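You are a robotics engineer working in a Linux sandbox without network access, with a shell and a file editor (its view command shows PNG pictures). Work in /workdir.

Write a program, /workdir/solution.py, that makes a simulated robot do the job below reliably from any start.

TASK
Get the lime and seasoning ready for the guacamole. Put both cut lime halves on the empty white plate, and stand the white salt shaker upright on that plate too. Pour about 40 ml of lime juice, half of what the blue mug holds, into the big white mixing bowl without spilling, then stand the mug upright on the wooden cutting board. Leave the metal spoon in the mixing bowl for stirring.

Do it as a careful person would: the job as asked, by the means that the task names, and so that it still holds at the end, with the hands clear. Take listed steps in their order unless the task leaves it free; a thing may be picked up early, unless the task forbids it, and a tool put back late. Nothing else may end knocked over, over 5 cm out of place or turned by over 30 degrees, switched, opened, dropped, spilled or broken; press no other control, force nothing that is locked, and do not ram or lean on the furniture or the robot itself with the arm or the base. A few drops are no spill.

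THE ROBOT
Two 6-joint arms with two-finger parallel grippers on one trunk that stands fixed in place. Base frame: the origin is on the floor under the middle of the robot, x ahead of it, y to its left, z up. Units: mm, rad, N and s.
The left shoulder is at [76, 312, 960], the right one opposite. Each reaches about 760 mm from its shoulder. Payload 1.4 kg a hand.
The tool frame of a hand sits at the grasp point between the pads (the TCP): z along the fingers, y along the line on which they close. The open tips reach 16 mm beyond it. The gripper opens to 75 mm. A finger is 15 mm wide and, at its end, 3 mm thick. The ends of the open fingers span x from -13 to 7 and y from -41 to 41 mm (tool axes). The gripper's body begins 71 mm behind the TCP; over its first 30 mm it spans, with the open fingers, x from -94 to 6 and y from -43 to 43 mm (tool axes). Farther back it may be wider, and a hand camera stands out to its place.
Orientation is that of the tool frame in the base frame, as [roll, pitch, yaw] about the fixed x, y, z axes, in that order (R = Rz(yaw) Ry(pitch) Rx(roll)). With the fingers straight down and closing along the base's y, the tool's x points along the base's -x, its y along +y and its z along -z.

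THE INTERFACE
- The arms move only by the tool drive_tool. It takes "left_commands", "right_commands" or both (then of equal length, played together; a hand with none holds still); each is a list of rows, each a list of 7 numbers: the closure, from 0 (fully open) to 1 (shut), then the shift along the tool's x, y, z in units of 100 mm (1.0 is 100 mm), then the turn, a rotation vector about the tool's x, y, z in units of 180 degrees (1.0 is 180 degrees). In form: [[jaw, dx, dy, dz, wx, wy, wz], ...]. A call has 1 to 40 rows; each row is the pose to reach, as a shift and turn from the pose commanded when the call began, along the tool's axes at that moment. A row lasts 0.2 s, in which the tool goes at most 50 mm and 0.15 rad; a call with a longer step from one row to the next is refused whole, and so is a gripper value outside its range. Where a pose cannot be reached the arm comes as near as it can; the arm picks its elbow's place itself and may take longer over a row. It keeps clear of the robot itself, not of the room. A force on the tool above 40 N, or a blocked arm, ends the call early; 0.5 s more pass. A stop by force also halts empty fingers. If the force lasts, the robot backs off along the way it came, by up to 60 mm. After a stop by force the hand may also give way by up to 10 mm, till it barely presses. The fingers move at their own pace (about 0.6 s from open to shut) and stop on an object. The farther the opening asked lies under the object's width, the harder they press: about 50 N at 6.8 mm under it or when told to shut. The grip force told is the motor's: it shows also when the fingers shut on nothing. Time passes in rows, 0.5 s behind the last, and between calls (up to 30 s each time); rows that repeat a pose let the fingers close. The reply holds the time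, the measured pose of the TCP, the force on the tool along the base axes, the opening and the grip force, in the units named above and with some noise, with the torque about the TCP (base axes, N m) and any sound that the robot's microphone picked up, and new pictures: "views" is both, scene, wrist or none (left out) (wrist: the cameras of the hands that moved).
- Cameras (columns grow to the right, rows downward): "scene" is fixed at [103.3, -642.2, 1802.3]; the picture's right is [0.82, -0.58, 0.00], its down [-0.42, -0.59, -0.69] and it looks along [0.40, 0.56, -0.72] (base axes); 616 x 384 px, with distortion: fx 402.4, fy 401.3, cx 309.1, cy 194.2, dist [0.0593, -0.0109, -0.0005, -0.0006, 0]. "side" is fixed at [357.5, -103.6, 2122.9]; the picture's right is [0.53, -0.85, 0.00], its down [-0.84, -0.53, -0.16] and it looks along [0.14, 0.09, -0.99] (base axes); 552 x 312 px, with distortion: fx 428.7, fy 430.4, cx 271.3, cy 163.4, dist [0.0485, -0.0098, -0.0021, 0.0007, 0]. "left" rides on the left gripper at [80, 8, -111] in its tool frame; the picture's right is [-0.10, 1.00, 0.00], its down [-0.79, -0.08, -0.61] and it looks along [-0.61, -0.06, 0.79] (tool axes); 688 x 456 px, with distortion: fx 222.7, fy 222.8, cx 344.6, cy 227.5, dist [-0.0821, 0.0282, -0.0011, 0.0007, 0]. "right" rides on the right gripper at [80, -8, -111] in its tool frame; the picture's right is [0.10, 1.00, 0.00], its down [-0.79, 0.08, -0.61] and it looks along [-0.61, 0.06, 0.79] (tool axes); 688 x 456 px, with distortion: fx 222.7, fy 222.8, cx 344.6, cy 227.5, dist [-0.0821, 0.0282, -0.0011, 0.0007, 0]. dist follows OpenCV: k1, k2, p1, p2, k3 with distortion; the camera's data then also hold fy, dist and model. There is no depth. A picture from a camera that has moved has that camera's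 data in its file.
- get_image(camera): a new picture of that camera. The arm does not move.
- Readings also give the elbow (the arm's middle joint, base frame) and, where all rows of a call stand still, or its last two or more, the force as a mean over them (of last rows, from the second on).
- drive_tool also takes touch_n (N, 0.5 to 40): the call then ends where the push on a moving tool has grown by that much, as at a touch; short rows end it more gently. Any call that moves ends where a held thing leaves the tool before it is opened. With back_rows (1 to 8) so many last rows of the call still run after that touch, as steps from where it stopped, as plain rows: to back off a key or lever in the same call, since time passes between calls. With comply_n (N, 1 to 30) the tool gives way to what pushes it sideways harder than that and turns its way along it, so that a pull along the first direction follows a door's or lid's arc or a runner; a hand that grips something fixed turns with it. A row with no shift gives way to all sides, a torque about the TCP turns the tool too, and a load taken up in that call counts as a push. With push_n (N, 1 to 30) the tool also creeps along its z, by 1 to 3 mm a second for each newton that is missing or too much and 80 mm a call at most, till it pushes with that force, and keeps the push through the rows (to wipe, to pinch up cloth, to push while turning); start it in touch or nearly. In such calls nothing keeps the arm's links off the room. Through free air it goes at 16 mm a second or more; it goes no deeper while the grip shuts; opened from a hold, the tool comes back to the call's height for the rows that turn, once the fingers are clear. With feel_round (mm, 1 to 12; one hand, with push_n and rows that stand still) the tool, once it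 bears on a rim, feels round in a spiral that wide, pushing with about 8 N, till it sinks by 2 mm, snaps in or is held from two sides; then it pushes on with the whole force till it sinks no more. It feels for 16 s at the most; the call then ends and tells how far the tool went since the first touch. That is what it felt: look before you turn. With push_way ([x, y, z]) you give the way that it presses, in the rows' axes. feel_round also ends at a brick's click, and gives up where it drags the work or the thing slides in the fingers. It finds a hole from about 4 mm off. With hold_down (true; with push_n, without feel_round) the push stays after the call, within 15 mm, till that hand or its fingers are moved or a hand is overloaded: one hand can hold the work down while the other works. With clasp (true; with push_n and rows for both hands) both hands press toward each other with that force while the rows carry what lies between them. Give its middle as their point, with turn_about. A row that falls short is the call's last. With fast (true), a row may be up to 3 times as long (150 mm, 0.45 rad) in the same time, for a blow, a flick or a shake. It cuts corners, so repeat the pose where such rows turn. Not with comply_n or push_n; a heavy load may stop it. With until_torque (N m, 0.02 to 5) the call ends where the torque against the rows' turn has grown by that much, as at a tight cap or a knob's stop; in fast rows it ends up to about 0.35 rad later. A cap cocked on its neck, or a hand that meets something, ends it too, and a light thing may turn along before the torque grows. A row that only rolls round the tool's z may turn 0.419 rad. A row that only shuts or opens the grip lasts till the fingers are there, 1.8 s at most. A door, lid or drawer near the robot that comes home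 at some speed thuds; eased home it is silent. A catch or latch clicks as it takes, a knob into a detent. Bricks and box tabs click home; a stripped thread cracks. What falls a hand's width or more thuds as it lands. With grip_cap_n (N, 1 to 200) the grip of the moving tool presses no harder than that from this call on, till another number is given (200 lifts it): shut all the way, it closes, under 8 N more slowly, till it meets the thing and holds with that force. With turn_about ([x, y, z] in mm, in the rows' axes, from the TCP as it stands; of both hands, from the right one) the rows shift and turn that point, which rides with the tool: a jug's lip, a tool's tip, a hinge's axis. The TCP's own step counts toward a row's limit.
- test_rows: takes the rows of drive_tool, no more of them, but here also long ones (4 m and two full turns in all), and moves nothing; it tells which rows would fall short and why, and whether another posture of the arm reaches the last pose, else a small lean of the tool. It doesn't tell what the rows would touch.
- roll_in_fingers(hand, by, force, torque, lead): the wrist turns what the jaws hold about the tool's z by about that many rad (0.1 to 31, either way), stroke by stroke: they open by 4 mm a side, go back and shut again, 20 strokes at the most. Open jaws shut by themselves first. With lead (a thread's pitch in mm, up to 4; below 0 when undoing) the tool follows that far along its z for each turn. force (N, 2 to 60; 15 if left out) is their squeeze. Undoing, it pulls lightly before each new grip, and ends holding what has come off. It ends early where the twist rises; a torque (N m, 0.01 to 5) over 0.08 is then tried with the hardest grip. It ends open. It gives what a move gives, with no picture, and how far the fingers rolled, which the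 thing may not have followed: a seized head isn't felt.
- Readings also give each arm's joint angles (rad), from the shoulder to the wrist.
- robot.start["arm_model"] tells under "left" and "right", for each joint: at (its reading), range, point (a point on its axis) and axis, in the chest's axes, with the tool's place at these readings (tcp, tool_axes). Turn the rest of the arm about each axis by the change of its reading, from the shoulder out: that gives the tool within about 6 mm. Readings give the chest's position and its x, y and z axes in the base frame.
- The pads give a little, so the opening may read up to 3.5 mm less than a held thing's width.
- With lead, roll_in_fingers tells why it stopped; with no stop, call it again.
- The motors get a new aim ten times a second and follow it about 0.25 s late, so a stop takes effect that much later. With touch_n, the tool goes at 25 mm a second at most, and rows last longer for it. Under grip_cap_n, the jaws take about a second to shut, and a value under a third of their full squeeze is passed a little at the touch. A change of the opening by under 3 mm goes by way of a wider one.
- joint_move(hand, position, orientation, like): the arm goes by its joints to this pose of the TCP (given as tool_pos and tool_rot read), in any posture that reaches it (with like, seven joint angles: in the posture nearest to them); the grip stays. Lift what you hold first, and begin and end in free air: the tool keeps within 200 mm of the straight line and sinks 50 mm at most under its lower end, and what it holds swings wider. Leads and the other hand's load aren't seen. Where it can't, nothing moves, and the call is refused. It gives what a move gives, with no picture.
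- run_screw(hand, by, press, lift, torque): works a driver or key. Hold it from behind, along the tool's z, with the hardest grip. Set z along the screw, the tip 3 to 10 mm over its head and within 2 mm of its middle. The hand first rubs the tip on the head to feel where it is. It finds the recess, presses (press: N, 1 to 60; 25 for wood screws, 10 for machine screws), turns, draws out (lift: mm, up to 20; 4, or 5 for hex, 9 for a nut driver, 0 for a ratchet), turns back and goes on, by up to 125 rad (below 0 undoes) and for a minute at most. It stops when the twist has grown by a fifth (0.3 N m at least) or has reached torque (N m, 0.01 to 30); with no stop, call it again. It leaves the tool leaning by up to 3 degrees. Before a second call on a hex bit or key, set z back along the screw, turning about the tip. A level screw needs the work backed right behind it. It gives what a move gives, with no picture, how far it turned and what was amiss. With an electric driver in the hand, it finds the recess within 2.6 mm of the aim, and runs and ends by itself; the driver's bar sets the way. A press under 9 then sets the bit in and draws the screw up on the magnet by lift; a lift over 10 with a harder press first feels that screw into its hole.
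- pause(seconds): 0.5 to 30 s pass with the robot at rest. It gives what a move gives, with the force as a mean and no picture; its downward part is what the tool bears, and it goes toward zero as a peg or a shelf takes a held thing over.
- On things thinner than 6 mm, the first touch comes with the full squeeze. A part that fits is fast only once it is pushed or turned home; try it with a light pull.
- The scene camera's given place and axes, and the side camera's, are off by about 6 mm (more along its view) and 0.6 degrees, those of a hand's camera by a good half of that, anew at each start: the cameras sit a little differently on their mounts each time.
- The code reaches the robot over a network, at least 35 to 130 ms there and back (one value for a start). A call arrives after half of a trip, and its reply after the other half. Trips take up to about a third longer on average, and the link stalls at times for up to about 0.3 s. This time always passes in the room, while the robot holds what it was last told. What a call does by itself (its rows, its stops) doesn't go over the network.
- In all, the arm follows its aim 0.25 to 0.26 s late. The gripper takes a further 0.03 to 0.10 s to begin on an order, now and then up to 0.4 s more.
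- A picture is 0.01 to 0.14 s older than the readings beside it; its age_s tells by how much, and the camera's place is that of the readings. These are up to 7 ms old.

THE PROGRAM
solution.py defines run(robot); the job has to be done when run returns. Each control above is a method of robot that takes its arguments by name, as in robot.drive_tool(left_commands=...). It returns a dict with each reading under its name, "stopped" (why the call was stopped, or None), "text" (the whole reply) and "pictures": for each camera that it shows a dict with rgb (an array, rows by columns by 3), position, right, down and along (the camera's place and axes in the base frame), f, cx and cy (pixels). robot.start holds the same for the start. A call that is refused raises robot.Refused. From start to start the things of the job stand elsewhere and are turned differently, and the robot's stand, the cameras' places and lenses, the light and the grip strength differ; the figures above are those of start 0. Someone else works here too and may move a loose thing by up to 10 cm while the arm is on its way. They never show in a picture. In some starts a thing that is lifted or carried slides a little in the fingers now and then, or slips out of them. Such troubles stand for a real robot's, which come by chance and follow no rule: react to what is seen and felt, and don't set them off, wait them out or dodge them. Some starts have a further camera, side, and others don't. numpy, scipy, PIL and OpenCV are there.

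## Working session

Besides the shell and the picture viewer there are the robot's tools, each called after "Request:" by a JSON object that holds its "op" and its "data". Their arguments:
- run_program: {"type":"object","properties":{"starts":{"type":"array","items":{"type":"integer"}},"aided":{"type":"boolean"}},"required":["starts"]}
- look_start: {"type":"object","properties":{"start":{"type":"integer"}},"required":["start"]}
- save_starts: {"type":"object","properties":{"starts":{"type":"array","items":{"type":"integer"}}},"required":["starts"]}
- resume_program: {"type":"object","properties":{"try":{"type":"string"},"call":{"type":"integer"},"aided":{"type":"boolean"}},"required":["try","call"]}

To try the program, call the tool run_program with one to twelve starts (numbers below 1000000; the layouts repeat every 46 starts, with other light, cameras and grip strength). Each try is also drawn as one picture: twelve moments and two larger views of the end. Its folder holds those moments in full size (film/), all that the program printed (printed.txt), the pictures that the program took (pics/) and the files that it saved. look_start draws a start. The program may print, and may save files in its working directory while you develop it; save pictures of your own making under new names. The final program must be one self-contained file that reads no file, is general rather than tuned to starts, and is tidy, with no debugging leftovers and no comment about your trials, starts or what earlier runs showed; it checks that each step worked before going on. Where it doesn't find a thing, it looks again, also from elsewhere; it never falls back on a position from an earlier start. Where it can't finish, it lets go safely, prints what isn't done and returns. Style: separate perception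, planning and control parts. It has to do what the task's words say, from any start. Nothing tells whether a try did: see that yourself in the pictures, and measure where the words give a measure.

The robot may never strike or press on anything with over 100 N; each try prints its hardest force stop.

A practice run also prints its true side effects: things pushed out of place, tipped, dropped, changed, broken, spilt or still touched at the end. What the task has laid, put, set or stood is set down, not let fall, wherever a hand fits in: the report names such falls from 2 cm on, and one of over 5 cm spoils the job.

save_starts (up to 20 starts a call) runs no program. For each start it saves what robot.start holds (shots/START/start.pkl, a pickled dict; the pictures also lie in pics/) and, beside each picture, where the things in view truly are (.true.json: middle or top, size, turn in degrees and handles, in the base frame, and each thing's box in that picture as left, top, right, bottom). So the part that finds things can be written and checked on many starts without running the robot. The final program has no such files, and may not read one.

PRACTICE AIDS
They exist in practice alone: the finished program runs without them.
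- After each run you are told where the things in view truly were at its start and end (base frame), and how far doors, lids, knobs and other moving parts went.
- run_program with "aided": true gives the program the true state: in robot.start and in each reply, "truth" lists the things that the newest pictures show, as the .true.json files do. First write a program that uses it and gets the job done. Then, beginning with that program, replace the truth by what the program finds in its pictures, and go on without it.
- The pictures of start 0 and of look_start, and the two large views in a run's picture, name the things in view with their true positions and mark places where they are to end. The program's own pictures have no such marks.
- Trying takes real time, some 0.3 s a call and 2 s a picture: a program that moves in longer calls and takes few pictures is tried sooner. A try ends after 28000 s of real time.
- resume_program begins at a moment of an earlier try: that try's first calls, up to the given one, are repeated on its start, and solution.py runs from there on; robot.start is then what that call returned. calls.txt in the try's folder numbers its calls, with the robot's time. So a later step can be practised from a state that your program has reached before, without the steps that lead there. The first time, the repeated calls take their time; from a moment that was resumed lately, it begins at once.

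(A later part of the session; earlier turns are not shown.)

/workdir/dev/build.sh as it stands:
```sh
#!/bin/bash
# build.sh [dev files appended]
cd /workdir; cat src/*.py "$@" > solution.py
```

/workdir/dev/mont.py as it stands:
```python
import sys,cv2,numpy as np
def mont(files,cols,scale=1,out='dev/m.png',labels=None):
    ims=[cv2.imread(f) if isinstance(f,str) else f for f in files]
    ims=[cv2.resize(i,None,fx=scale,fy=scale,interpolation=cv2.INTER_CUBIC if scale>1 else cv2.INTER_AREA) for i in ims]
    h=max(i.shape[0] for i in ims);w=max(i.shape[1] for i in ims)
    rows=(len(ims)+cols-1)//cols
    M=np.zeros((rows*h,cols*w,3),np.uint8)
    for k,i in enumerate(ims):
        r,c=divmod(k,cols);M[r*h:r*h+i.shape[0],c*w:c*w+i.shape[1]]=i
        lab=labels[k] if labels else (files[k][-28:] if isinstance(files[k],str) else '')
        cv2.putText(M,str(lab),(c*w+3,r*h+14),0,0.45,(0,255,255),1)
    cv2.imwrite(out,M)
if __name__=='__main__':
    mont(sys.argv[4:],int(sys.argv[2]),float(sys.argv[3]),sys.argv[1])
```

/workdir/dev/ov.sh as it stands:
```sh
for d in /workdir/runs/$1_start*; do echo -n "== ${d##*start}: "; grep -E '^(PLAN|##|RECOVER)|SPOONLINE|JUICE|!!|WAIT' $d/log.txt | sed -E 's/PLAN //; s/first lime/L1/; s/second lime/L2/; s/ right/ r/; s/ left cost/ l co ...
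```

View /workdir/runs/044_start318/film.png

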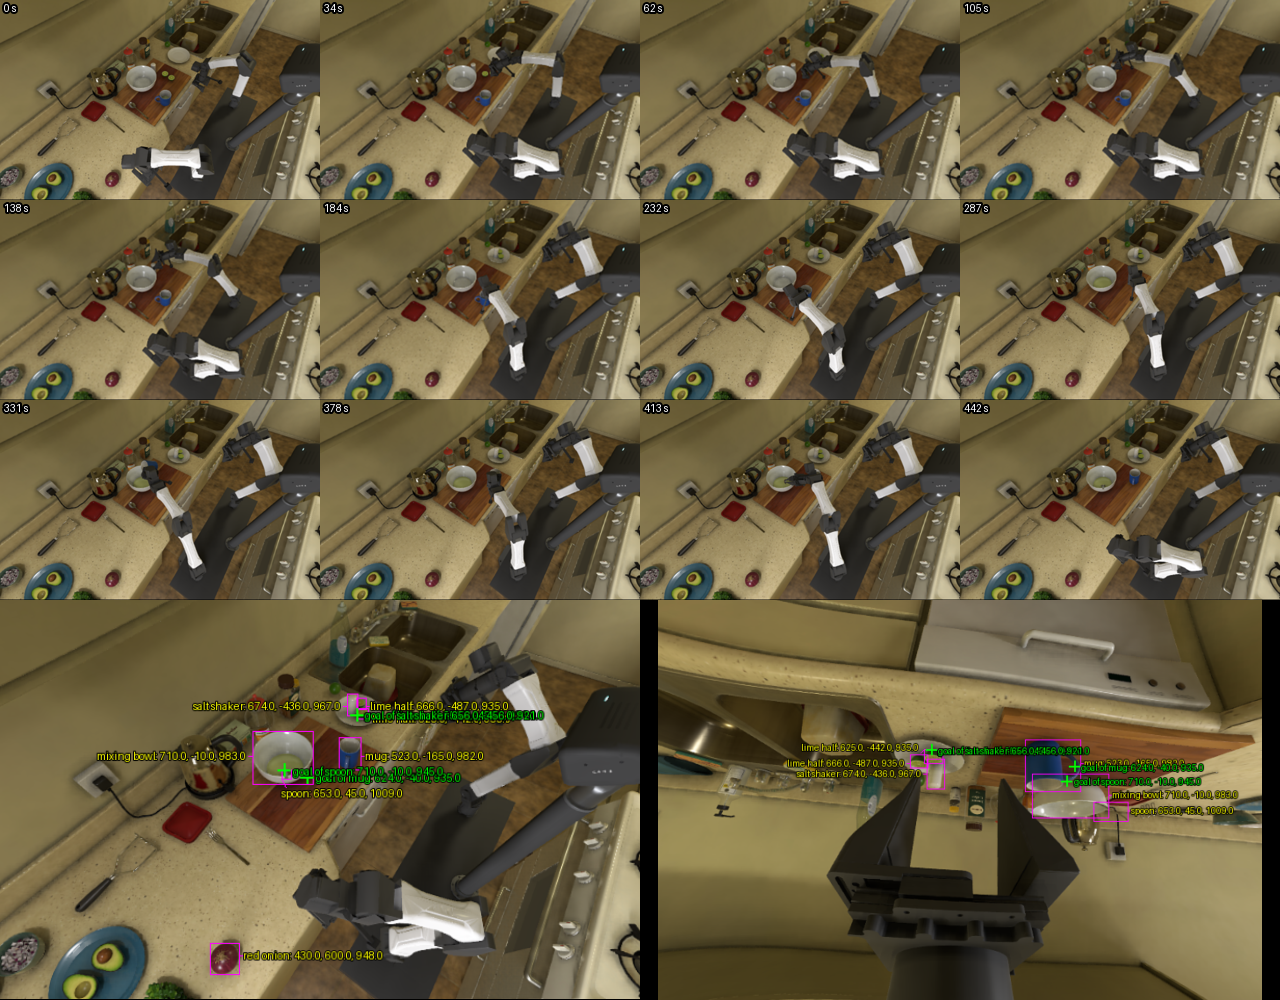

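```bash
cd /workdir; ls runs/044_start320/pics | grep png | tail -48 | tr '\n' ' '; cat dev/lib.py | head -60; cat dev/resume.py | head -40
```

```text
162_scene.png 168_left.png 169_scene.png 172_left.png 173_scene.png 174_side.png 176_left.png 177_scene.png 178_side.png 182_left.png 183_scene.png 184_side.png 187_left.png 188_scene.png 191_left.png 196_left.png 199_left.png 203_left.png 204_scene.png 205_side.png 209_left.png 210_scene.png 212_left.png 220_left.png 221_scene.png 222_side.png 223_scene.png 224_side.png 225_scene.png 226_side.png 227_scene.png 228_side.png 229_scene.png 230_side.png 231_scene.png 232_side.png 233_scene.png 234_side.png 235_scene.png 236_side.png 237_scene.png 238_side.png 239_scene.png 240_side.png 241_scene.png 242_side.png 243_scene.png 244_side.png import glob,pickle,json,time,sys
for f in sorted(glob.glob('/workdir/src/*.py')):exec(compile(open(f).read(),f,'exec'))
sys.path.insert(0,'/workdir/dev')
from mont import mont
np.set_printoptions(precision=1,suppress=True,linewidth=200)
def start(s): return pickle.load(open(f'/workdir/shots/{s}/start.pkl','rb'))
def rpose(r,h):
    p=shift(r[h+'_tool_pos']);p[:3,:3]=Rotation.from_euler('xyz',r[h+'_tool_rot']).as_matrix();return p
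def true_things(L):
    K={'cutting board':'board','mixing bowl':'bowl','side plate':'plate','salt shaker':'salt','mug':'mug','lime half':'lime','spoon':'spoon'};T={}
    L=sorted({(t['name'],tuple(t['centre'])):t for t in L if 'centre' in t and t['name'] in K}.items())
    for _,t in L:
        k=K[t['name']];yaw=float(t['yaw'])*DEG;p=np.r_[np.array(t['centre'][:2],float),t['foot_top_z'][0]]
        if k=='lime':k=LIMES[LIMES[0] in T]
        if k=='mug':p=p-19*level(yaw)
        if k=='spoon':p=p+63*level(yaw)
        if k=='board':yaw=1*DEG
        T[k]=shift(p)@spin(2,yaw if k in('mug','spoon','board') else 0)
    if 'board' not in T and 'bowl' in T:T['board']=shift(T['bowl'][:3,3]+[-86,-30,-20])@spin(2,DEG)
    return T
def truth(s): return true_things([t for f in glob.glob(f'/workdir/shots/{s}/pics/*.true.json') for t in json.load(open(f))['things']])
def draw(w,v,k=2):
    im=cv2.resize(np.uint8(np.clip(v.rgb[...,::-1],0,255)),None,fx=k,fy=k,interpolation=cv2.INTER_CUBIC)
    w.prepare(v);z=np.zeros((6,len(w.mean)))
    for m in w.thing_marks(v,{n:z for n in list(w.anchors)+['camera']}):
        px,st=v.trace(m.points,m.normals);sc=np.linalg.norm(st,axis=1);miss,step=v.find_edges(m.colour,px,unit(st),np.clip(2*sc,3,7))
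        for a,o,s,c in zip(px,miss,step,sc):cv2.circle(im,tuple(((a+.5)*k).astype(int)),1,(255,0,255) if s<.1 else (0,255,0) if abs(o)<max(1.5,1.8*c) else (0,0,255),-1)
    return im

class _Resumed:
    def __init__(s, r):
        s.r = r; s.Refused = r.Refused; s.start = dict(r.start); s.start['pictures'] = {}
        for c in ('scene', 'side', 'left', 'right'):
            try: s.start['pictures'][c] = r.get_image(camera=c)['pictures'][c]
            except Exception: pass
    def __getattr__(s, n): return getattr(s.r, n)
_run1 = run
def run(robot): _run1(_Resumed(robot))
```

```bash
cd /workdir; p=runs/044_start320/pics; python dev/mont.py dev/m.png 3 0.66 $p/199_left.png $p/203_left.png $p/209_left.png $p/212_left.png $p/220_left.png $p/221_scene.png; dev/build.sh dev/hook.py; python -c "import solution"; rm -f log.txt joints.pkl
```

```text
(no output)
```

View /workdir/dev/m.png

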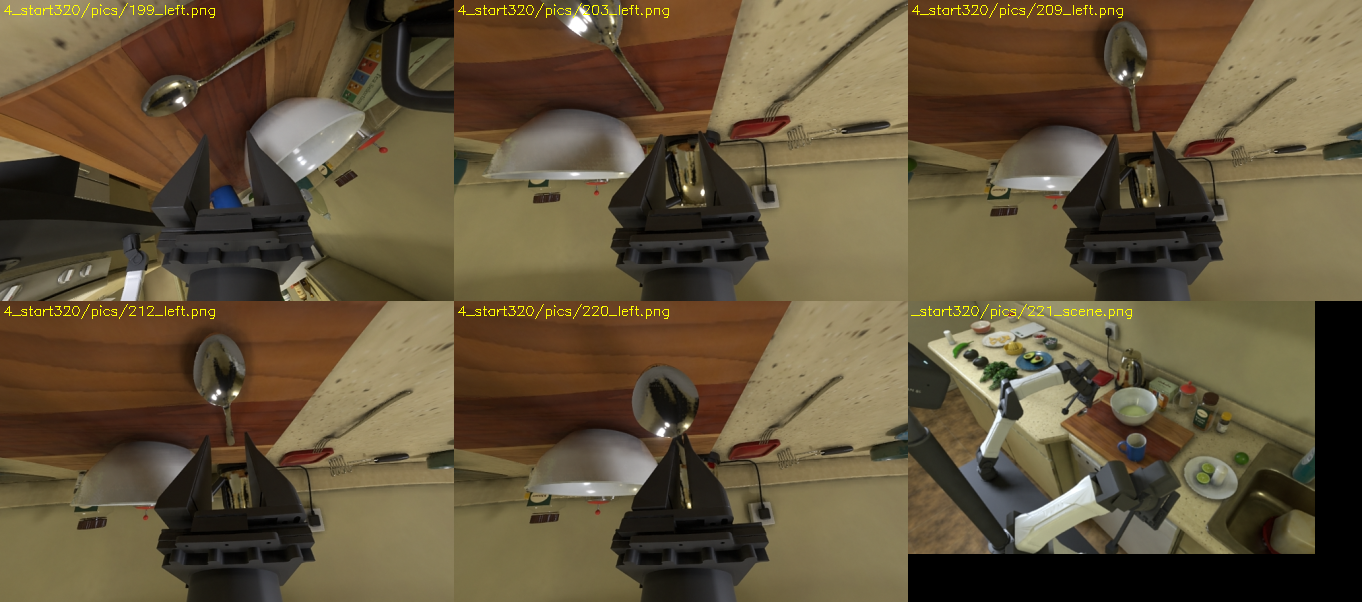

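Request:
{"op": "run_program", "data": {"starts": [320,318], "aided": true}}

```text
start 320: the program ran to its end; ended at 926 s after 460 calls; force stops 0; side effects: spilled 79 ml or g; mug was dropped, not set down; something was spilt; picture: runs/045_start320/film.png
truly, at the start (base frame, mm): lime half middle [618.0, -134.0, 948.0], turned -180.0 degrees; side plate top [650.0, -411.0, 921.0], turned -95.0 degrees; lime half middle [554.0, -128.0, 948.0], turned -140.0 degrees; salt shaker middle [715.0, -133.0, 980.0], turned -173.0 degrees; mug middle [508.0, 77.0, 982.0], turned -92.0 degrees; mixing bowl middle [710.0, 40.0, 983.0], turned 180.0 degrees; cutting board top [624.0, 10.0, 935.0], turned 180.0 degrees; spoon middle [633.0, 218.0, 944.0], turned -179.0 degrees; red onion middle [430.0, 650.0, 948.0], turned 180.0 degrees; side plate middle [650.0, -411.0, 925.0], turned -95.0 degrees; dishwasher start button middle [412.0, 60.0, 825.0], slid to -0.0 (shut 0.0, open 2.0); cilantro bunch middle [429.0, 797.0, 953.0], turned 180.0 degrees; dishwasher door middle [443.0, -128.0, 524.0], turned to -0.0 degrees (shut 0.0, open 88.0); cutlery drawer middle [517.0, 615.0, 752.0], slid to 0.0 (shut 0.0, open 360.0); dishwasher power button middle [412.0, 120.0, 825.0], slid to -0.0 (shut 0.0, open 2.0); cutting board middle [624.0, 10.0, 925.0], turned -179.0 degrees
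truly, at the end (base frame, mm): lime half middle [673.0, -391.0, 935.0], turned 172.0 degrees; side plate top [650.0, -411.0, 921.0], turned -95.0 degrees; lime half middle [615.0, -397.0, 935.0], turned 173.0 degrees; salt shaker middle [651.0, -440.0, 967.0], turned 157.0 degrees; mug middle [220.0, 20.0, 93.0], turned -63.0 degrees; mixing bowl middle [710.0, 40.0, 983.0], turned 180.0 degrees; cutting board top [624.0, 10.0, 935.0], turned -180.0 degrees; spoon middle [651.0, -13.0, 1009.0], turned 48.0 degrees; red onion middle [430.0, 650.0, 948.0], turned 180.0 degrees; dishwasher power button middle [412.0, 120.0, 825.0], slid to -0.0 (shut 0.0, open 2.0)
truly, parts that move: dishwasher start button slides from 0 (shut) to 2 (open) mm: -0 at the start, -0 to -0 on the way, -0 at the end; dishwasher door turns from 0 (shut) to 88 (open) degrees: -0 at the start, -0 to -0 on the way, -0 at the end; cutlery drawer slides from 0 (shut) to 360 (open) mm: 0 at the start, 0 to 0 on the way, 0 at the end; dishwasher power button slides from 0 (shut) to 2 (open) mm: -0 at the start, -0 to -0 on the way, -0 at the end; kettle switch turns from 0 (shut) to 14 (open) degrees: 0 at the start, 0 to 0 on the way, 0 at the end; kettle lid turns from 0 (shut) to 82 (open) degrees: -0 at the start, -0 to -0 on the way, -0 at the end; tea box lid turns from 0 (shut) to 100 (open) degrees: -0 at the start, -0 to -0 on the way, -0 at the end
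Trouble: the mug isn't where it was left
Trouble: the mug can't be found
Trouble: the mug can't be found
Trouble: the mug can't be found
Trouble: the mug can't be found
Trouble: the mug can't be found
Trouble: the mug can't be found
Trouble: the mug can't be found
Trouble: the mug can't be found
Trouble: the mug can't be found
Trouble: the mug can't be found
Trouble: the mug can't be found
Not done: half of the juice in the bowl; the mug on the board

start 318: the program ran to its end; ended at 371 s after 236 calls; force stops 0; side effects: none; picture: runs/045_start318/film.png
truly, at the start (base frame, mm): lime half middle [618.0, -184.0, 948.0], turned -180.0 degrees; side plate top [656.0, -456.0, 921.0], turned 177.0 degrees; lime half middle [554.0, -178.0, 948.0], turned -140.0 degrees; salt shaker middle [717.0, -162.0, 980.0], turned 94.0 degrees; mug middle [490.0, 34.0, 982.0], turned 45.0 degrees; mixing bowl middle [710.0, -10.0, 983.0], turned 180.0 degrees; cutting board top [624.0, -40.0, 935.0], turned 180.0 degrees; spoon middle [585.0, 191.0, 944.0], turned -6.0 degrees; red onion middle [430.0, 600.0, 948.0], turned 180.0 degrees; dishwasher start button middle [412.0, 10.0, 825.0], slid to -0.0 (shut 0.0, open 2.0); cilantro bunch middle [429.0, 747.0, 953.0], turned 180.0 degrees; side plate middle [656.0, -456.0, 925.0], turned 177.0 degrees; dishwasher power button middle [412.0, 70.0, 825.0], slid to -0.0 (shut 0.0, open 2.0); dishwasher door middle [443.0, -178.0, 524.0], turned to -0.0 degrees (shut 0.0, open 88.0); cutlery drawer middle [517.0, 565.0, 752.0], slid to 0.0 (shut 0.0, open 360.0); cutting board middle [624.0, -40.0, 925.0], turned -179.0 degrees
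truly, at the end (base frame, mm): lime half middle [677.0, -442.0, 935.0], turned 150.0 degrees; side plate top [656.0, -456.0, 921.0], turned 177.0 degrees; lime half middle [624.0, -442.0, 935.0], turned -176.0 degrees; salt shaker middle [657.0, -485.0, 967.0], turned 33.0 degrees; mug middle [517.0, -135.0, 982.0], turned 121.0 degrees; mixing bowl middle [710.0, -10.0, 983.0], turned 180.0 degrees; cutting board top [624.0, -40.0, 935.0], turned -180.0 degrees; spoon middle [652.0, 44.0, 1009.0], turned -48.0 degrees; red onion middle [430.0, 600.0, 948.0], turned 180.0 degrees
truly, parts that move: dishwasher start button slides from 0 (shut) to 2 (open) mm: -0 at the start, -0 to -0 on the way, -0 at the end; dishwasher power button slides from 0 (shut) to 2 (open) mm: -0 at the start, -0 to -0 on the way, -0 at the end; dishwasher door turns from 0 (shut) to 88 (open) degrees: -0 at the start, -0 to -0 on the way, -0 at the end; cutlery drawer slides from 0 (shut) to 360 (open) mm: 0 at the start, 0 to 0 on the way, 0 at the end; kettle switch turns from 0 (shut) to 14 (open) degrees: 0 at the start, 0 to 0 on the way, 0 at the end; kettle lid turns from 0 (shut) to 82 (open) degrees: -0 at the start, -0 to -0 on the way, -0 at the end; tea box lid turns from 0 (shut) to 100 (open) degrees: -0 at the start, -0 to -0 on the way, -0 at the end
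Trouble: the left arm was stopped: stopped in row 5 (left hand): the held thing left the tool; the commanded pose is now the measured one
All is done.
```

```bash
cd /workdir; bash dev/ov.sh 045 | cut -c1-900; n=$(grep -n "PLAN mug" runs/045_start320/log.txt | head -1 | cut -d: -f1); tail -n +$n runs/045_start320/log.txt | head -62 | cut -c1-170
```

```text
== 318: L1 r 0.54 ;L2 r 1.42 ;salt r 0.78 ;mug l 0.92 stop;mug l 0.88 ; JUICE 115 fit 0.87; WAIT tilt 75.65 [{'centre': [655.0, -63.0, 1088.0], 'yaw': 165.0, 'tilt': 75, '; JUICE 128 fit 0.77;spoon l 0.68 ; !! stopped in row 5 (left hand): the held thing left the tool;## Trouble: the left arm was stopped: stopped in row 5 (left hand): the held thi;REC;spoon l 0.68 ; SPOONLINE 0.44;## All is done.;
== 320: L2 r 0.55 ;L1 r 1.30 ;salt r 0.49 ;mug l 0.82 stop;mug l 0.85 ; !! None heard: thud, thud;## Trouble: the mug isn't where it was left;REC;## Trouble: the mug can't be found;REC;## Trouble: the mug can't be found;REC;## Trouble: the mug can't be found;REC;## Trouble: the mug can't be found;REC;## Trouble: the mug can't be found;REC;## Trouble: the mug can't be found;REC;## Trouble: the mug can't be found;REC;## Trouble: the mug can't be found;REC;## Trouble: the mug can't be found;REC;## Trouble: the mug can't be found;REC;## Trouble: the mug can't be found;REC;spoon l 1.15 stop;spoon r 0.96 ; SPOONLINE 0.30;## Not done: half of the juice in the bowl; the mug on the board;
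PLAN mug left cost 0.82 stop
PARK right cpu 22
    call 88 t=132.9 r rows 14 at [ 267.  -381.2 1151.8] p36 lead [1.4 2.8 1.2] F [-0.6, 0.8, -4.1] w 60.3 g 0.0 
   settled [ 3.   1.2 -1.8]
    call 89 t=134.1 l rows 2 at [ 275.4  382.4 1151.9] p36 lead [0.8 1.5 0.5] F [-0.2, -0.4, -0.3] w 42.1 g 0.1 
    call 90 t=137.4 l rows 13 at [ 471.6  124.5 1078.8] p40 lead [ 3.5 -3.5 -0.9] F [-3.8, 4.4, -4.3] w 42.1 g 0.1 
   settled [ 1.4 -1.2 -0.6]
  see 91 left dtool [2.2 5.4 2.1] [ 1.1  0.4 -0.1] boa:0.36/0.98 bow:0.48/0.94 mug:0.76/0.81 spo:1.00/0.96
  see 92 scene dtool [0. 0. 0.] [0. 0. 0.] boa:0.48/0.97 bow:1.00/0.97 mug:0.63/0.94 pla:0.97/1.00 fir:0.53/0.78 sec:0.78/0.57 sal:0.23/0.67 spo:0.52/0.76
    call 93 t=140.1 l rows 6 at [ 488.3  128.1 1038.6] p40 lead [0.8 0.7 3.8] F [3.6, -3.3, 2.0] w 42.1 g 0.0 
    call 94 t=141.3 l rows 3 at [ 489.7  128.5 1041.7] p40 lead [-0.6  1.4  4.1] F [5.8, -6.3, 4.7] w 42.1 g 0.0 
   settled [-1.3  0.6  0.3]
  see 95 left dtool [-0.6 -1.4 -1. ] [-0.   0.1 -0.2] boa:0.33/0.90 bow:0.43/0.94 mug:0.68/0.88 spo:0.93/0.78
    call 96 t=143.3 l rows 5 at [ 497.2  133.  1020.8] p40 lead [0.4 1.9 0.8] F [2.2, -2.5, 0.8] w 42.1 g 0.1 
    call 97 t=144.5 l rows 3 at [ 497.9  134.9 1020.3] p40 lead [ 1.5  0.4 -1.1] F [-0.4, 0.1, 0.3] w 42.1 g 0.1 
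   settled [ 0.  -0.9 -0.9]
TAKE mug left cpu 23
    call 98 t=146.1 l rows 3 at [ 498.3  133.5 1021.5] p40 lead [ 1.1  1.8 -2.3] F [-2.2, 1.1, 0.1] w 6.6 g 58.9 {'grip_cap_n': 60}
    call 99 t=151.8 l rows 26 at [ 487.4  130.8 1079. ] p40 lead [ 6.8 -3.8 19.7] F [-4.2, 2.5, -6.5] w 5.9 g 59.3 
   settled [ 0.7 -1.3  6.6]
  see 100 left dtool [ 0.7  1.  -0.5] [0.2 0.1 0.1] boa:0.26/1.00 bow:0.22/0.92 mug:0.61/0.64 spo:0.91/0.92
    held mug foot [504.5 101.4 989.6] tilt 2.6 moved [-0.5  0.7  3. ] [ 0.2 -2.8  0.5]
  see 101 left dtool [ 0.2  0.1 -0.1] [ 0.  0. -0.] boa:0.26/1.00 bow:0.21/0.96 mug:0.62/0.92 spo:0.93/0.94
    held mug foot [506.5 102.  990. ] tilt 3.5 moved [-2.3  0.5  4. ] [ 1.  -3.8  1.3]
  see 102 scene dtool [0. 0. 0.] [0. 0. 0.] boa:0.48/0.97 bow:1.00/0.99 mug:0.57/0.94 pla:0.97/1.00 fir:0.53/0.78 sec:0.78/0.57 sal:0.23/0.67 spo:0.30/1.00
    held mug foot [506.8 101.7 990.1] tilt 3.4 moved [-2.3  0.4  4.1] [ 1.  -3.7  1.4]
SET_DOWN mug cpu 24
    call 103 t=157.7 l rows 19 at [ 525.3  136.1 1083.6] p36 lead [ 4.5 -3.6 15.7] F [9.1, -2.6, 3.2] w 6.1 g 59.2 
   settled [ 1.5 -0.4  4.1]
  see 104 left dtool [-2.1 -2.5  0.5] [ 0.1  0.1 -0.1] boa:0.32/0.97 bow:0.54/0.99 mug:0.62/0.91 pla:0.19/1.00 sec:0.40/1.00 sal:0.50/1.00 spo:0.88/0.94
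    held mug foot [503.1 103.2 994.4] tilt 1.0 moved [-2.6  0.4  5.8] [ 0.9 -3.7  1.5]
  see 105 scene dtool [0. 0. 0.] [0. 0. 0.] boa:0.55/0.97 bow:1.00/0.99 mug:0.55/0.97 pla:0.97/1.00 fir:0.53/0.78 sec:0.78/0.57 sal:0.23/0.67 spo:0.24/0.88
    held mug foot [503.2 102.9 994.2] tilt 0.7 moved [-2.7  0.2  6.1] [ 1.  -4.   1.3]
    call 106 t=160.9 l rows 8 at [ 533.8  132.5 1040.6] p36 lead [ 3.7 -4.2 21.3] F [-0.5, 0.9, -3.0] w 6.1 g 59.0 
    call 107 t=162.7 l rows 6 at [ 531.5  134.6 1044.8] p36 lead [ 3.4 -8.  21. ] F [-0.4, 1.2, -3.8] w 6.1 g 58.6 
   settled [ 0.2 -2.4 -0.1]
  see 108 left dtool [ 0.1  0.8 -0.3] [ 0.2 -0.   0.1] boa:0.36/1.00 bow:0.49/1.00 mug:0.61/0.95 pla:0.38/0.83 fir:0.33/0.40 sec:0.87/0.85 sal:0.63/0.94 spo:1.00/0.95
    held mug foot [513.5 105.8 954.7] tilt 0.6 moved [-2.6  0.2  5.7] [ 1.1 -4.   1.2]
    call 109 t=165.3 l rows 8 at [ 535.7  125.1 1027.5] p37 lead [ 1.5 -5.5 16.7] F [2.2, 0.1, -2.0] w 5.7 g 58.9 
    call 110 t=167.1 l rows 6 at [ 534.4  129.3 1027. ] p36 lead [ 3.4  0.7 13.6] F [3.3, -1.8, -1.6] w 5.7 g 58.9 
   settled [-0.1  0.7 -2.4]
    call 111 t=168.7 l rows 5 at [ 534.2  129.8 1026.1] p36 lead [-0.3  2.3 -4.4] F [8.0, -1.5, 7.5] w 5.7 g 58.7 
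LET_GO mug cpu 26
    call 112 t=170.9 l rows 2 at [ 533.5  128.5 1026. ] p36 lead [ 0.4  3.6 -4.3] F [0.2, 0.7, -0.1] w 37.7 g 0.0 
    call 113 t=172.9 l rows 7 at [ 515.3  142.3 1086. ] p37 lead [-0.9  1.9 -1.5] F [-5.3, 1.1, -4.1] w 37.7 g 0.1 
  see 114 left dtool [ 0.1 -0.8  0.9] [-0.2 -0.1 -0.2] boa:0.47/0.94 bow:0.64/0.96 mug:0.76/0.85 pla:0.85/0.97 fir:0.93/0.36 sec:0.93/0.93 sal:0.62/1.00 spo:0.94/0.94
PLAN mug left cost 0.85 
PARK right cpu 27
    call 115 t=176.0 l rows 2 at [ 515.   140.6 1087.1] p37 lead [-0.5  2.8 -1.7] F [0.4, -0.1, 0.4] w 41.4 g 0.0 
    call 116 t=177.5 l rows 4 at [ 514.6  141.7 1114.4] p46 lead [-0.5  0.2  4. ] F [3.5, -0.5, 1.0] w 41.4 g 0.1 
    call 117 t=180.9 l rows 14 at [ 439.1   52.7 1105.7] p55 lead [ 0.2 -1.8 -2.9] F [-2.1, 5.0, -4.4] w 41.4 g 0.2 
    call 118 t=182.3 l rows 4 at [ 438.    54.8 1044.6] p50 lead [ 0.6 -0.6 -7.2] F [0.1, -1.6, 2.5] w 41.4 g 0.1 
   settled [ 1.1 -3.2 -0.9]
  see 119 left dtool [-0.3  0.1  0. ] [ 0.2 -0.1 -0.1] boa:0.42/0.96 bow:0.72/0.91 mug:0.55/0.92 spo:0.26/0.08
  see 120 scene dtool [0. 0. 0.] [0. 0. 0.] boa:0.44/0.96 bow:1.00/0.99 mug:0.23/1.00 pla:0.98/1.00 fir:0.53/0.78 sec:0.78/0.57 sal:0.23/0.67 spo:0.27/0.89
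    call 121 t=185.0 l rows 6 at [ 456.5   60.7 1006.7] p50 lead [0.1 0.7 2.6] F [4.9, -7.4, 3.2] w 41.4 g 0.1 
    call 122 t=186.2 l rows 3 at [ 456.2   61.6 1008. ] p50 lead [-0.3  1.2  4.2] F [2.7, -4.3, 1.6] w 41.4 g 0.1 
   settled [-0.4  0.5  1.6]
  see 123 left dtool [-0.1  0.  -0.3] [ 0.1  0.1 -0.1] boa:0.45/0.98 bow:0.62/0.84 mug:0.42/1.00 spo:0.18/0.11
    call 124 t=188.0 l rows 4 at [466.4  69.1 990.1] p50 lead [0.5 1.6 2.5] F [2.7, -4.7, 0.6] w 41.4 g 0.0 
    call 125 t=189.2 l rows 3 at [467.1  70.7 987.3] p50 lead [1.3 1.7 1. ] F [1.3, -1.6, 0.3] w 41.4 g 0.0 
   settled [-0.1 -1.   1. ]
```

```bash
cd /workdir; n=$(grep -n "call 125 " runs/045_start320/log.txt | head -1 | cut -d: -f1); tail -n +$n runs/045_start320/log.txt | head -60 | cut -c1-170; ls runs/045_start320/v1[1-5]*.jpg | tr '\n' ' ' | sed 's#runs/045_start320/##g'
```

```text
    call 125 t=189.2 l rows 3 at [467.1  70.7 987.3] p50 lead [1.3 1.7 1. ] F [1.3, -1.6, 0.3] w 41.4 g 0.0 
   settled [-0.1 -1.   1. ]
TAKE mug left cpu 28
    call 126 t=190.6 l rows 3 at [467.6  68.8 986. ] p50 lead [0.8 3.6 2.3] F [2.5, -3.8, 2.8] w 12.3 g 59.0 {'grip_cap_n': 60}
    call 127 t=196.2 l rows 25 at [ 461.5   64.3 1056. ] p52 lead [0.5 1.2 8. ] F [4.4, -5.9, 3.6] w 14.0 g 59.4 
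    call 128 t=198.2 l rows 7 at [ 458.5   64.  1055.5] p51 lead [-3.2 -3.3  0.2] F [0.8, 1.6, -2.3] w 14.0 g 58.9 
   settled [-2.3 -2.1 -5.9]
  see 129 left dtool [0.7 0.5 0.6] [ 0.1 -0.1  0.1] boa:0.28/0.91 bow:0.77/0.76 mug:0.37/0.13 spo:0.44/0.27
    held mug foot [ 505.8   95.2 1006.7] tilt 1.7 moved [0. 0. 0.] [0. 0. 0.]
  see 129 left dtool [0.1 0.1 0. ] [-0.  0.  0.] boa:0.29/0.91 bow:0.75/0.86 mug:0.56/0.54 spo:0.20/0.60
    held mug foot [450.6  59.7 955.9] tilt 44.6 moved [ 2.2 -0.1 -0.2] [0.  2.2 0.2]
  see 130 scene dtool [0. 0. 0.] [0. 0. 0.] boa:0.45/0.96 bow:1.00/0.97 mug:0.36/0.95 pla:0.98/1.00 fir:0.53/0.78 sec:0.78/0.57 sal:0.23/0.67 spo:0.18/1.00
    held mug foot [449.4  59.8 957. ] tilt 45.8 moved [ 1.9  0.3 -1.5] [0.1 3.4 0.6]
  see 131 side dtool [0. 0. 0.] [0. 0. 0.] boa:0.70/0.91 bow:1.00/1.00 mug:0.38/0.96 pla:1.00/0.98 fir:0.71/0.92 sec:0.65/1.00 spo:1.00/0.93
    held mug foot [449.1  60.  957.1] tilt 46.0 moved [ 1.9  0.3 -1.5] [-0.   3.5  0.5]
  see 129 left dtool [ 0.1  0.1 -0. ] [-0.  0.  0.] boa:0.29/0.91 bow:0.75/0.85 mug:0.57/0.61 spo:0.20/0.60
    held mug foot [448.3  59.7 957.1] tilt 46.3 moved [ 2.4  0.5 -2.3] [-0.8  3.8  0.8]
  see 130 scene dtool [0. 0. 0.] [0. 0. 0.] boa:0.45/0.96 bow:1.00/0.97 mug:0.36/1.00 pla:0.98/1.00 fir:0.53/0.78 sec:0.78/0.57 sal:0.23/0.67 spo:0.18/1.00
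    held mug foot [447.4  59.7 958.1] tilt 47.4 moved [ 2.1  0.9 -3.4] [-0.3  4.9  1.1]
  see 131 side dtool [0. 0. 0.] [0. 0. 0.] boa:0.70/0.89 bow:1.00/1.00 mug:0.38/0.96 pla:1.00/0.98 fir:0.71/0.83 sec:0.65/1.00 spo:1.00/0.93
    held mug foot [447.6  59.9 957.9] tilt 47.3 moved [ 2.   0.8 -3.1] [-0.4  4.8  1. ]
  see 129 left dtool [ 0.1  0.  -0. ] [ 0. -0.  0.] boa:0.29/0.91 bow:0.75/0.85 mug:0.57/0.74 spo:0.20/0.60
    held mug foot [446.4  59.5 958.2] tilt 47.6 moved [ 2.6  1.1 -4.2] [-0.9  5.1  1.2]
  see 130 scene dtool [0. 0. 0.] [0. 0. 0.] boa:0.47/0.97 bow:1.00/0.97 mug:0.34/1.00 pla:0.98/1.00 fir:0.53/0.89 sec:0.78/0.57 sal:0.23/0.67 spo:0.18/1.00
    held mug foot [446.1  59.6 959. ] tilt 48.5 moved [ 2.1  1.3 -5. ] [-0.6  6.1  1.4]
  see 131 side dtool [0. 0. 0.] [0. 0. 0.] boa:0.70/0.89 bow:1.00/1.00 mug:0.38/0.96 pla:1.00/0.98 fir:0.71/0.92 sec:0.65/1.00 spo:1.00/0.93
    held mug foot [446.7  59.9 958.8] tilt 48.3 moved [ 1.8  1.2 -4.3] [-0.8  5.9  1.3]
  see 129 left dtool [-0.   0.1  0.1] [-0.  0.  0.] boa:0.29/0.91 bow:0.75/0.86 mug:0.56/0.74 spo:0.20/0.60
    held mug foot [446.2  58.7 958.8] tilt 48.1 moved [ 0.8  0.2 -0.8] [-0.  -0.2 -0. ]
  see 130 scene dtool [0. 0. 0.] [0. 0. 0.] boa:0.45/0.96 bow:1.00/0.97 mug:0.32/1.00 pla:0.98/1.00 fir:0.53/0.78 sec:0.78/0.57 sal:0.23/0.67 spo:0.18/1.00
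    held mug foot [446.2  59.  959.2] tilt 48.5 moved [ 0.4  0.2 -1. ] [-0.   0.2  0.1]
  see 131 side dtool [0. 0. 0.] [0. 0. 0.] boa:0.70/0.89 bow:1.00/1.00 mug:0.36/0.95 pla:1.00/0.98 fir:0.71/0.92 sec:0.65/1.00 spo:1.00/0.93
    held mug foot [446.8  59.5 959. ] tilt 48.4 moved [ 0.   0.1 -0.4] [-0.1  0.1 -0. ]
  see 132 left dtool [ 0.1  0.1 -0. ] [-0.  0.  0.] boa:0.29/0.91 bow:0.75/0.85 mug:0.56/0.75 spo:0.20/0.60
    held mug foot [445.3  59.  959.1] tilt 48.5 moved [ 0.9  0.4 -1.6] [0.1 0.2 0.1]
  see 133 scene dtool [0. 0. 0.] [0. 0. 0.] boa:0.45/0.96 bow:1.00/0.97 mug:0.32/1.00 pla:0.98/1.00 fir:0.53/0.89 sec:0.78/0.57 sal:0.23/0.67 spo:0.18/0.83
    held mug foot [445.3  59.1 959.5] tilt 48.9 moved [ 0.6  0.5 -1.8] [-0.   0.6  0.2]
    call 134 t=207.6 l rows 8 at [ 456.    69.3 1054.7] p53 lead [  1.2  -3.4 -18. ] F [-3.1, 3.0, 3.6] w 14.0 g 59.1 
    call 135 t=209.4 l rows 6 at [ 456.6   69.3 1054.2] p53 lead [  2.2  -3.6 -28.3] F [-1.6, -1.2, 7.4] w 14.0 g 59.0 
    call 136 t=211.4 l rows 7 at [ 456.9   69.3 1054. ] p53 lead [  2.8  -3.1 -29.6] F [-3.3, -1.0, 9.1] w 14.0 g 59.0 
   settled [  1.4  -2.9 -16. ]
    call 137 t=213.2 l rows 6 at [ 456.6   69.6 1055.5] p53 lead [ 0.1  1.  -6.2] F [1.3, -3.9, 4.7] w 14.0 g 58.7 
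    call 138 t=214.4 l rows 3 at [ 456.6   69.8 1055.5] p53 lead [ 0.1  0.8 -6.2] F [-0.2, -1.4, 1.9] w 14.5 g 8.0 {'grip_cap_n': 8.0}
    call 139 t=221.2 l rows 31 at [ 383.7   27.2 1009.9] p54 lead [ -0.7  -6.6 -16.9] F [-1.2, -0.4, 5.8] w 14.2 g 7.3 
LET_GO mug cpu 36
    call 140 t=222.3 l rows 2 at [381.8  23.7 999.1] p52 lead [ 1.2 -3.  -6.1] F [-1.0, -0.3, 1.4] w 38.4 g 0.5 
    !! None heard: thud, thud
    call 141 t=224.9 l rows 10 at [ 372.9  -33.1 1058.6] p53 lead [-0.3 -2.7 -3.1] F [-1.2, 6.0, -4.2] w 38.3 g 0.1 
  see 142 left dtool [-0.1  0.7  0.1] [0.1 0.1 0.1] boa:0.52/0.92 bow:0.93/0.94 mug:0.66/0.04 pla:0.18/1.00
  search mug [454.9  78.1 935. ] yaw -120  merit -0.20
  see 142 left dtool [-0.1  0.2  0.1] [-0.  0. -0.] boa:0.53/0.94 bow:0.93/0.95 mug:0.66/0.04 pla:0.18/1.00
  see 143 scene dtool [0. 0. 0.] [0. 0. 0.] boa:0.44/0.89 bow:1.00/0.97 pla:0.98/1.00 fir:0.53/0.89 sec:0.78/0.64 sal:0.23/0.67 spo:0.94/0.87
  see 144 side dtool [0. 0. 0.] [0. 0. 0.] boa:0.75/0.95 bow:1.00/1.00 mug:0.82/0.03 pla:1.00/1.00 fir:0.71/0.92 sec:0.65/0.91 spo:1.00/0.98
PARK left cpu 38
    call 145 t=231.6 l rows 17 at [ 268.8  378.6 1151.9] p35 lead [ 0.1  0.3 -2.2] F [1.9, -1.9, 0.5] w 38.3 g 0.1 
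   settled [ 1.2  1.4 -1.9]
    call 146 t=235.6 r rows 17 at [ 374.     5.1 1043.5] p60 lead [ 0.2 -0.9 -2.9] F [-1.2, -1.6, 2.4] w 60.3 g 0.0 
   settled [ 0.7 -1.6  3.1]
  see 147 right dtool [0.3 0.7 0.9] [-0.1 -0.4  0.1] boa:0.31/0.94 bow:1.00/0.83 mug:0.64/0.04
  search mug [494.9  38.1 935. ] yaw 172  merit -0.33
v114.jpg v119.jpg v120.jpg v123.jpg v129.jpg v130.jpg v131.jpg v132.jpg v133.jpg v142.jpg v143.jpg v144.jpg v147.jpg v148.jpg v149.jpg v150.jpg v151.jpg v153.jpg v154.jpg v155.jpg v156.jpg v157.jpg v158.jpg v159.jpg 
```

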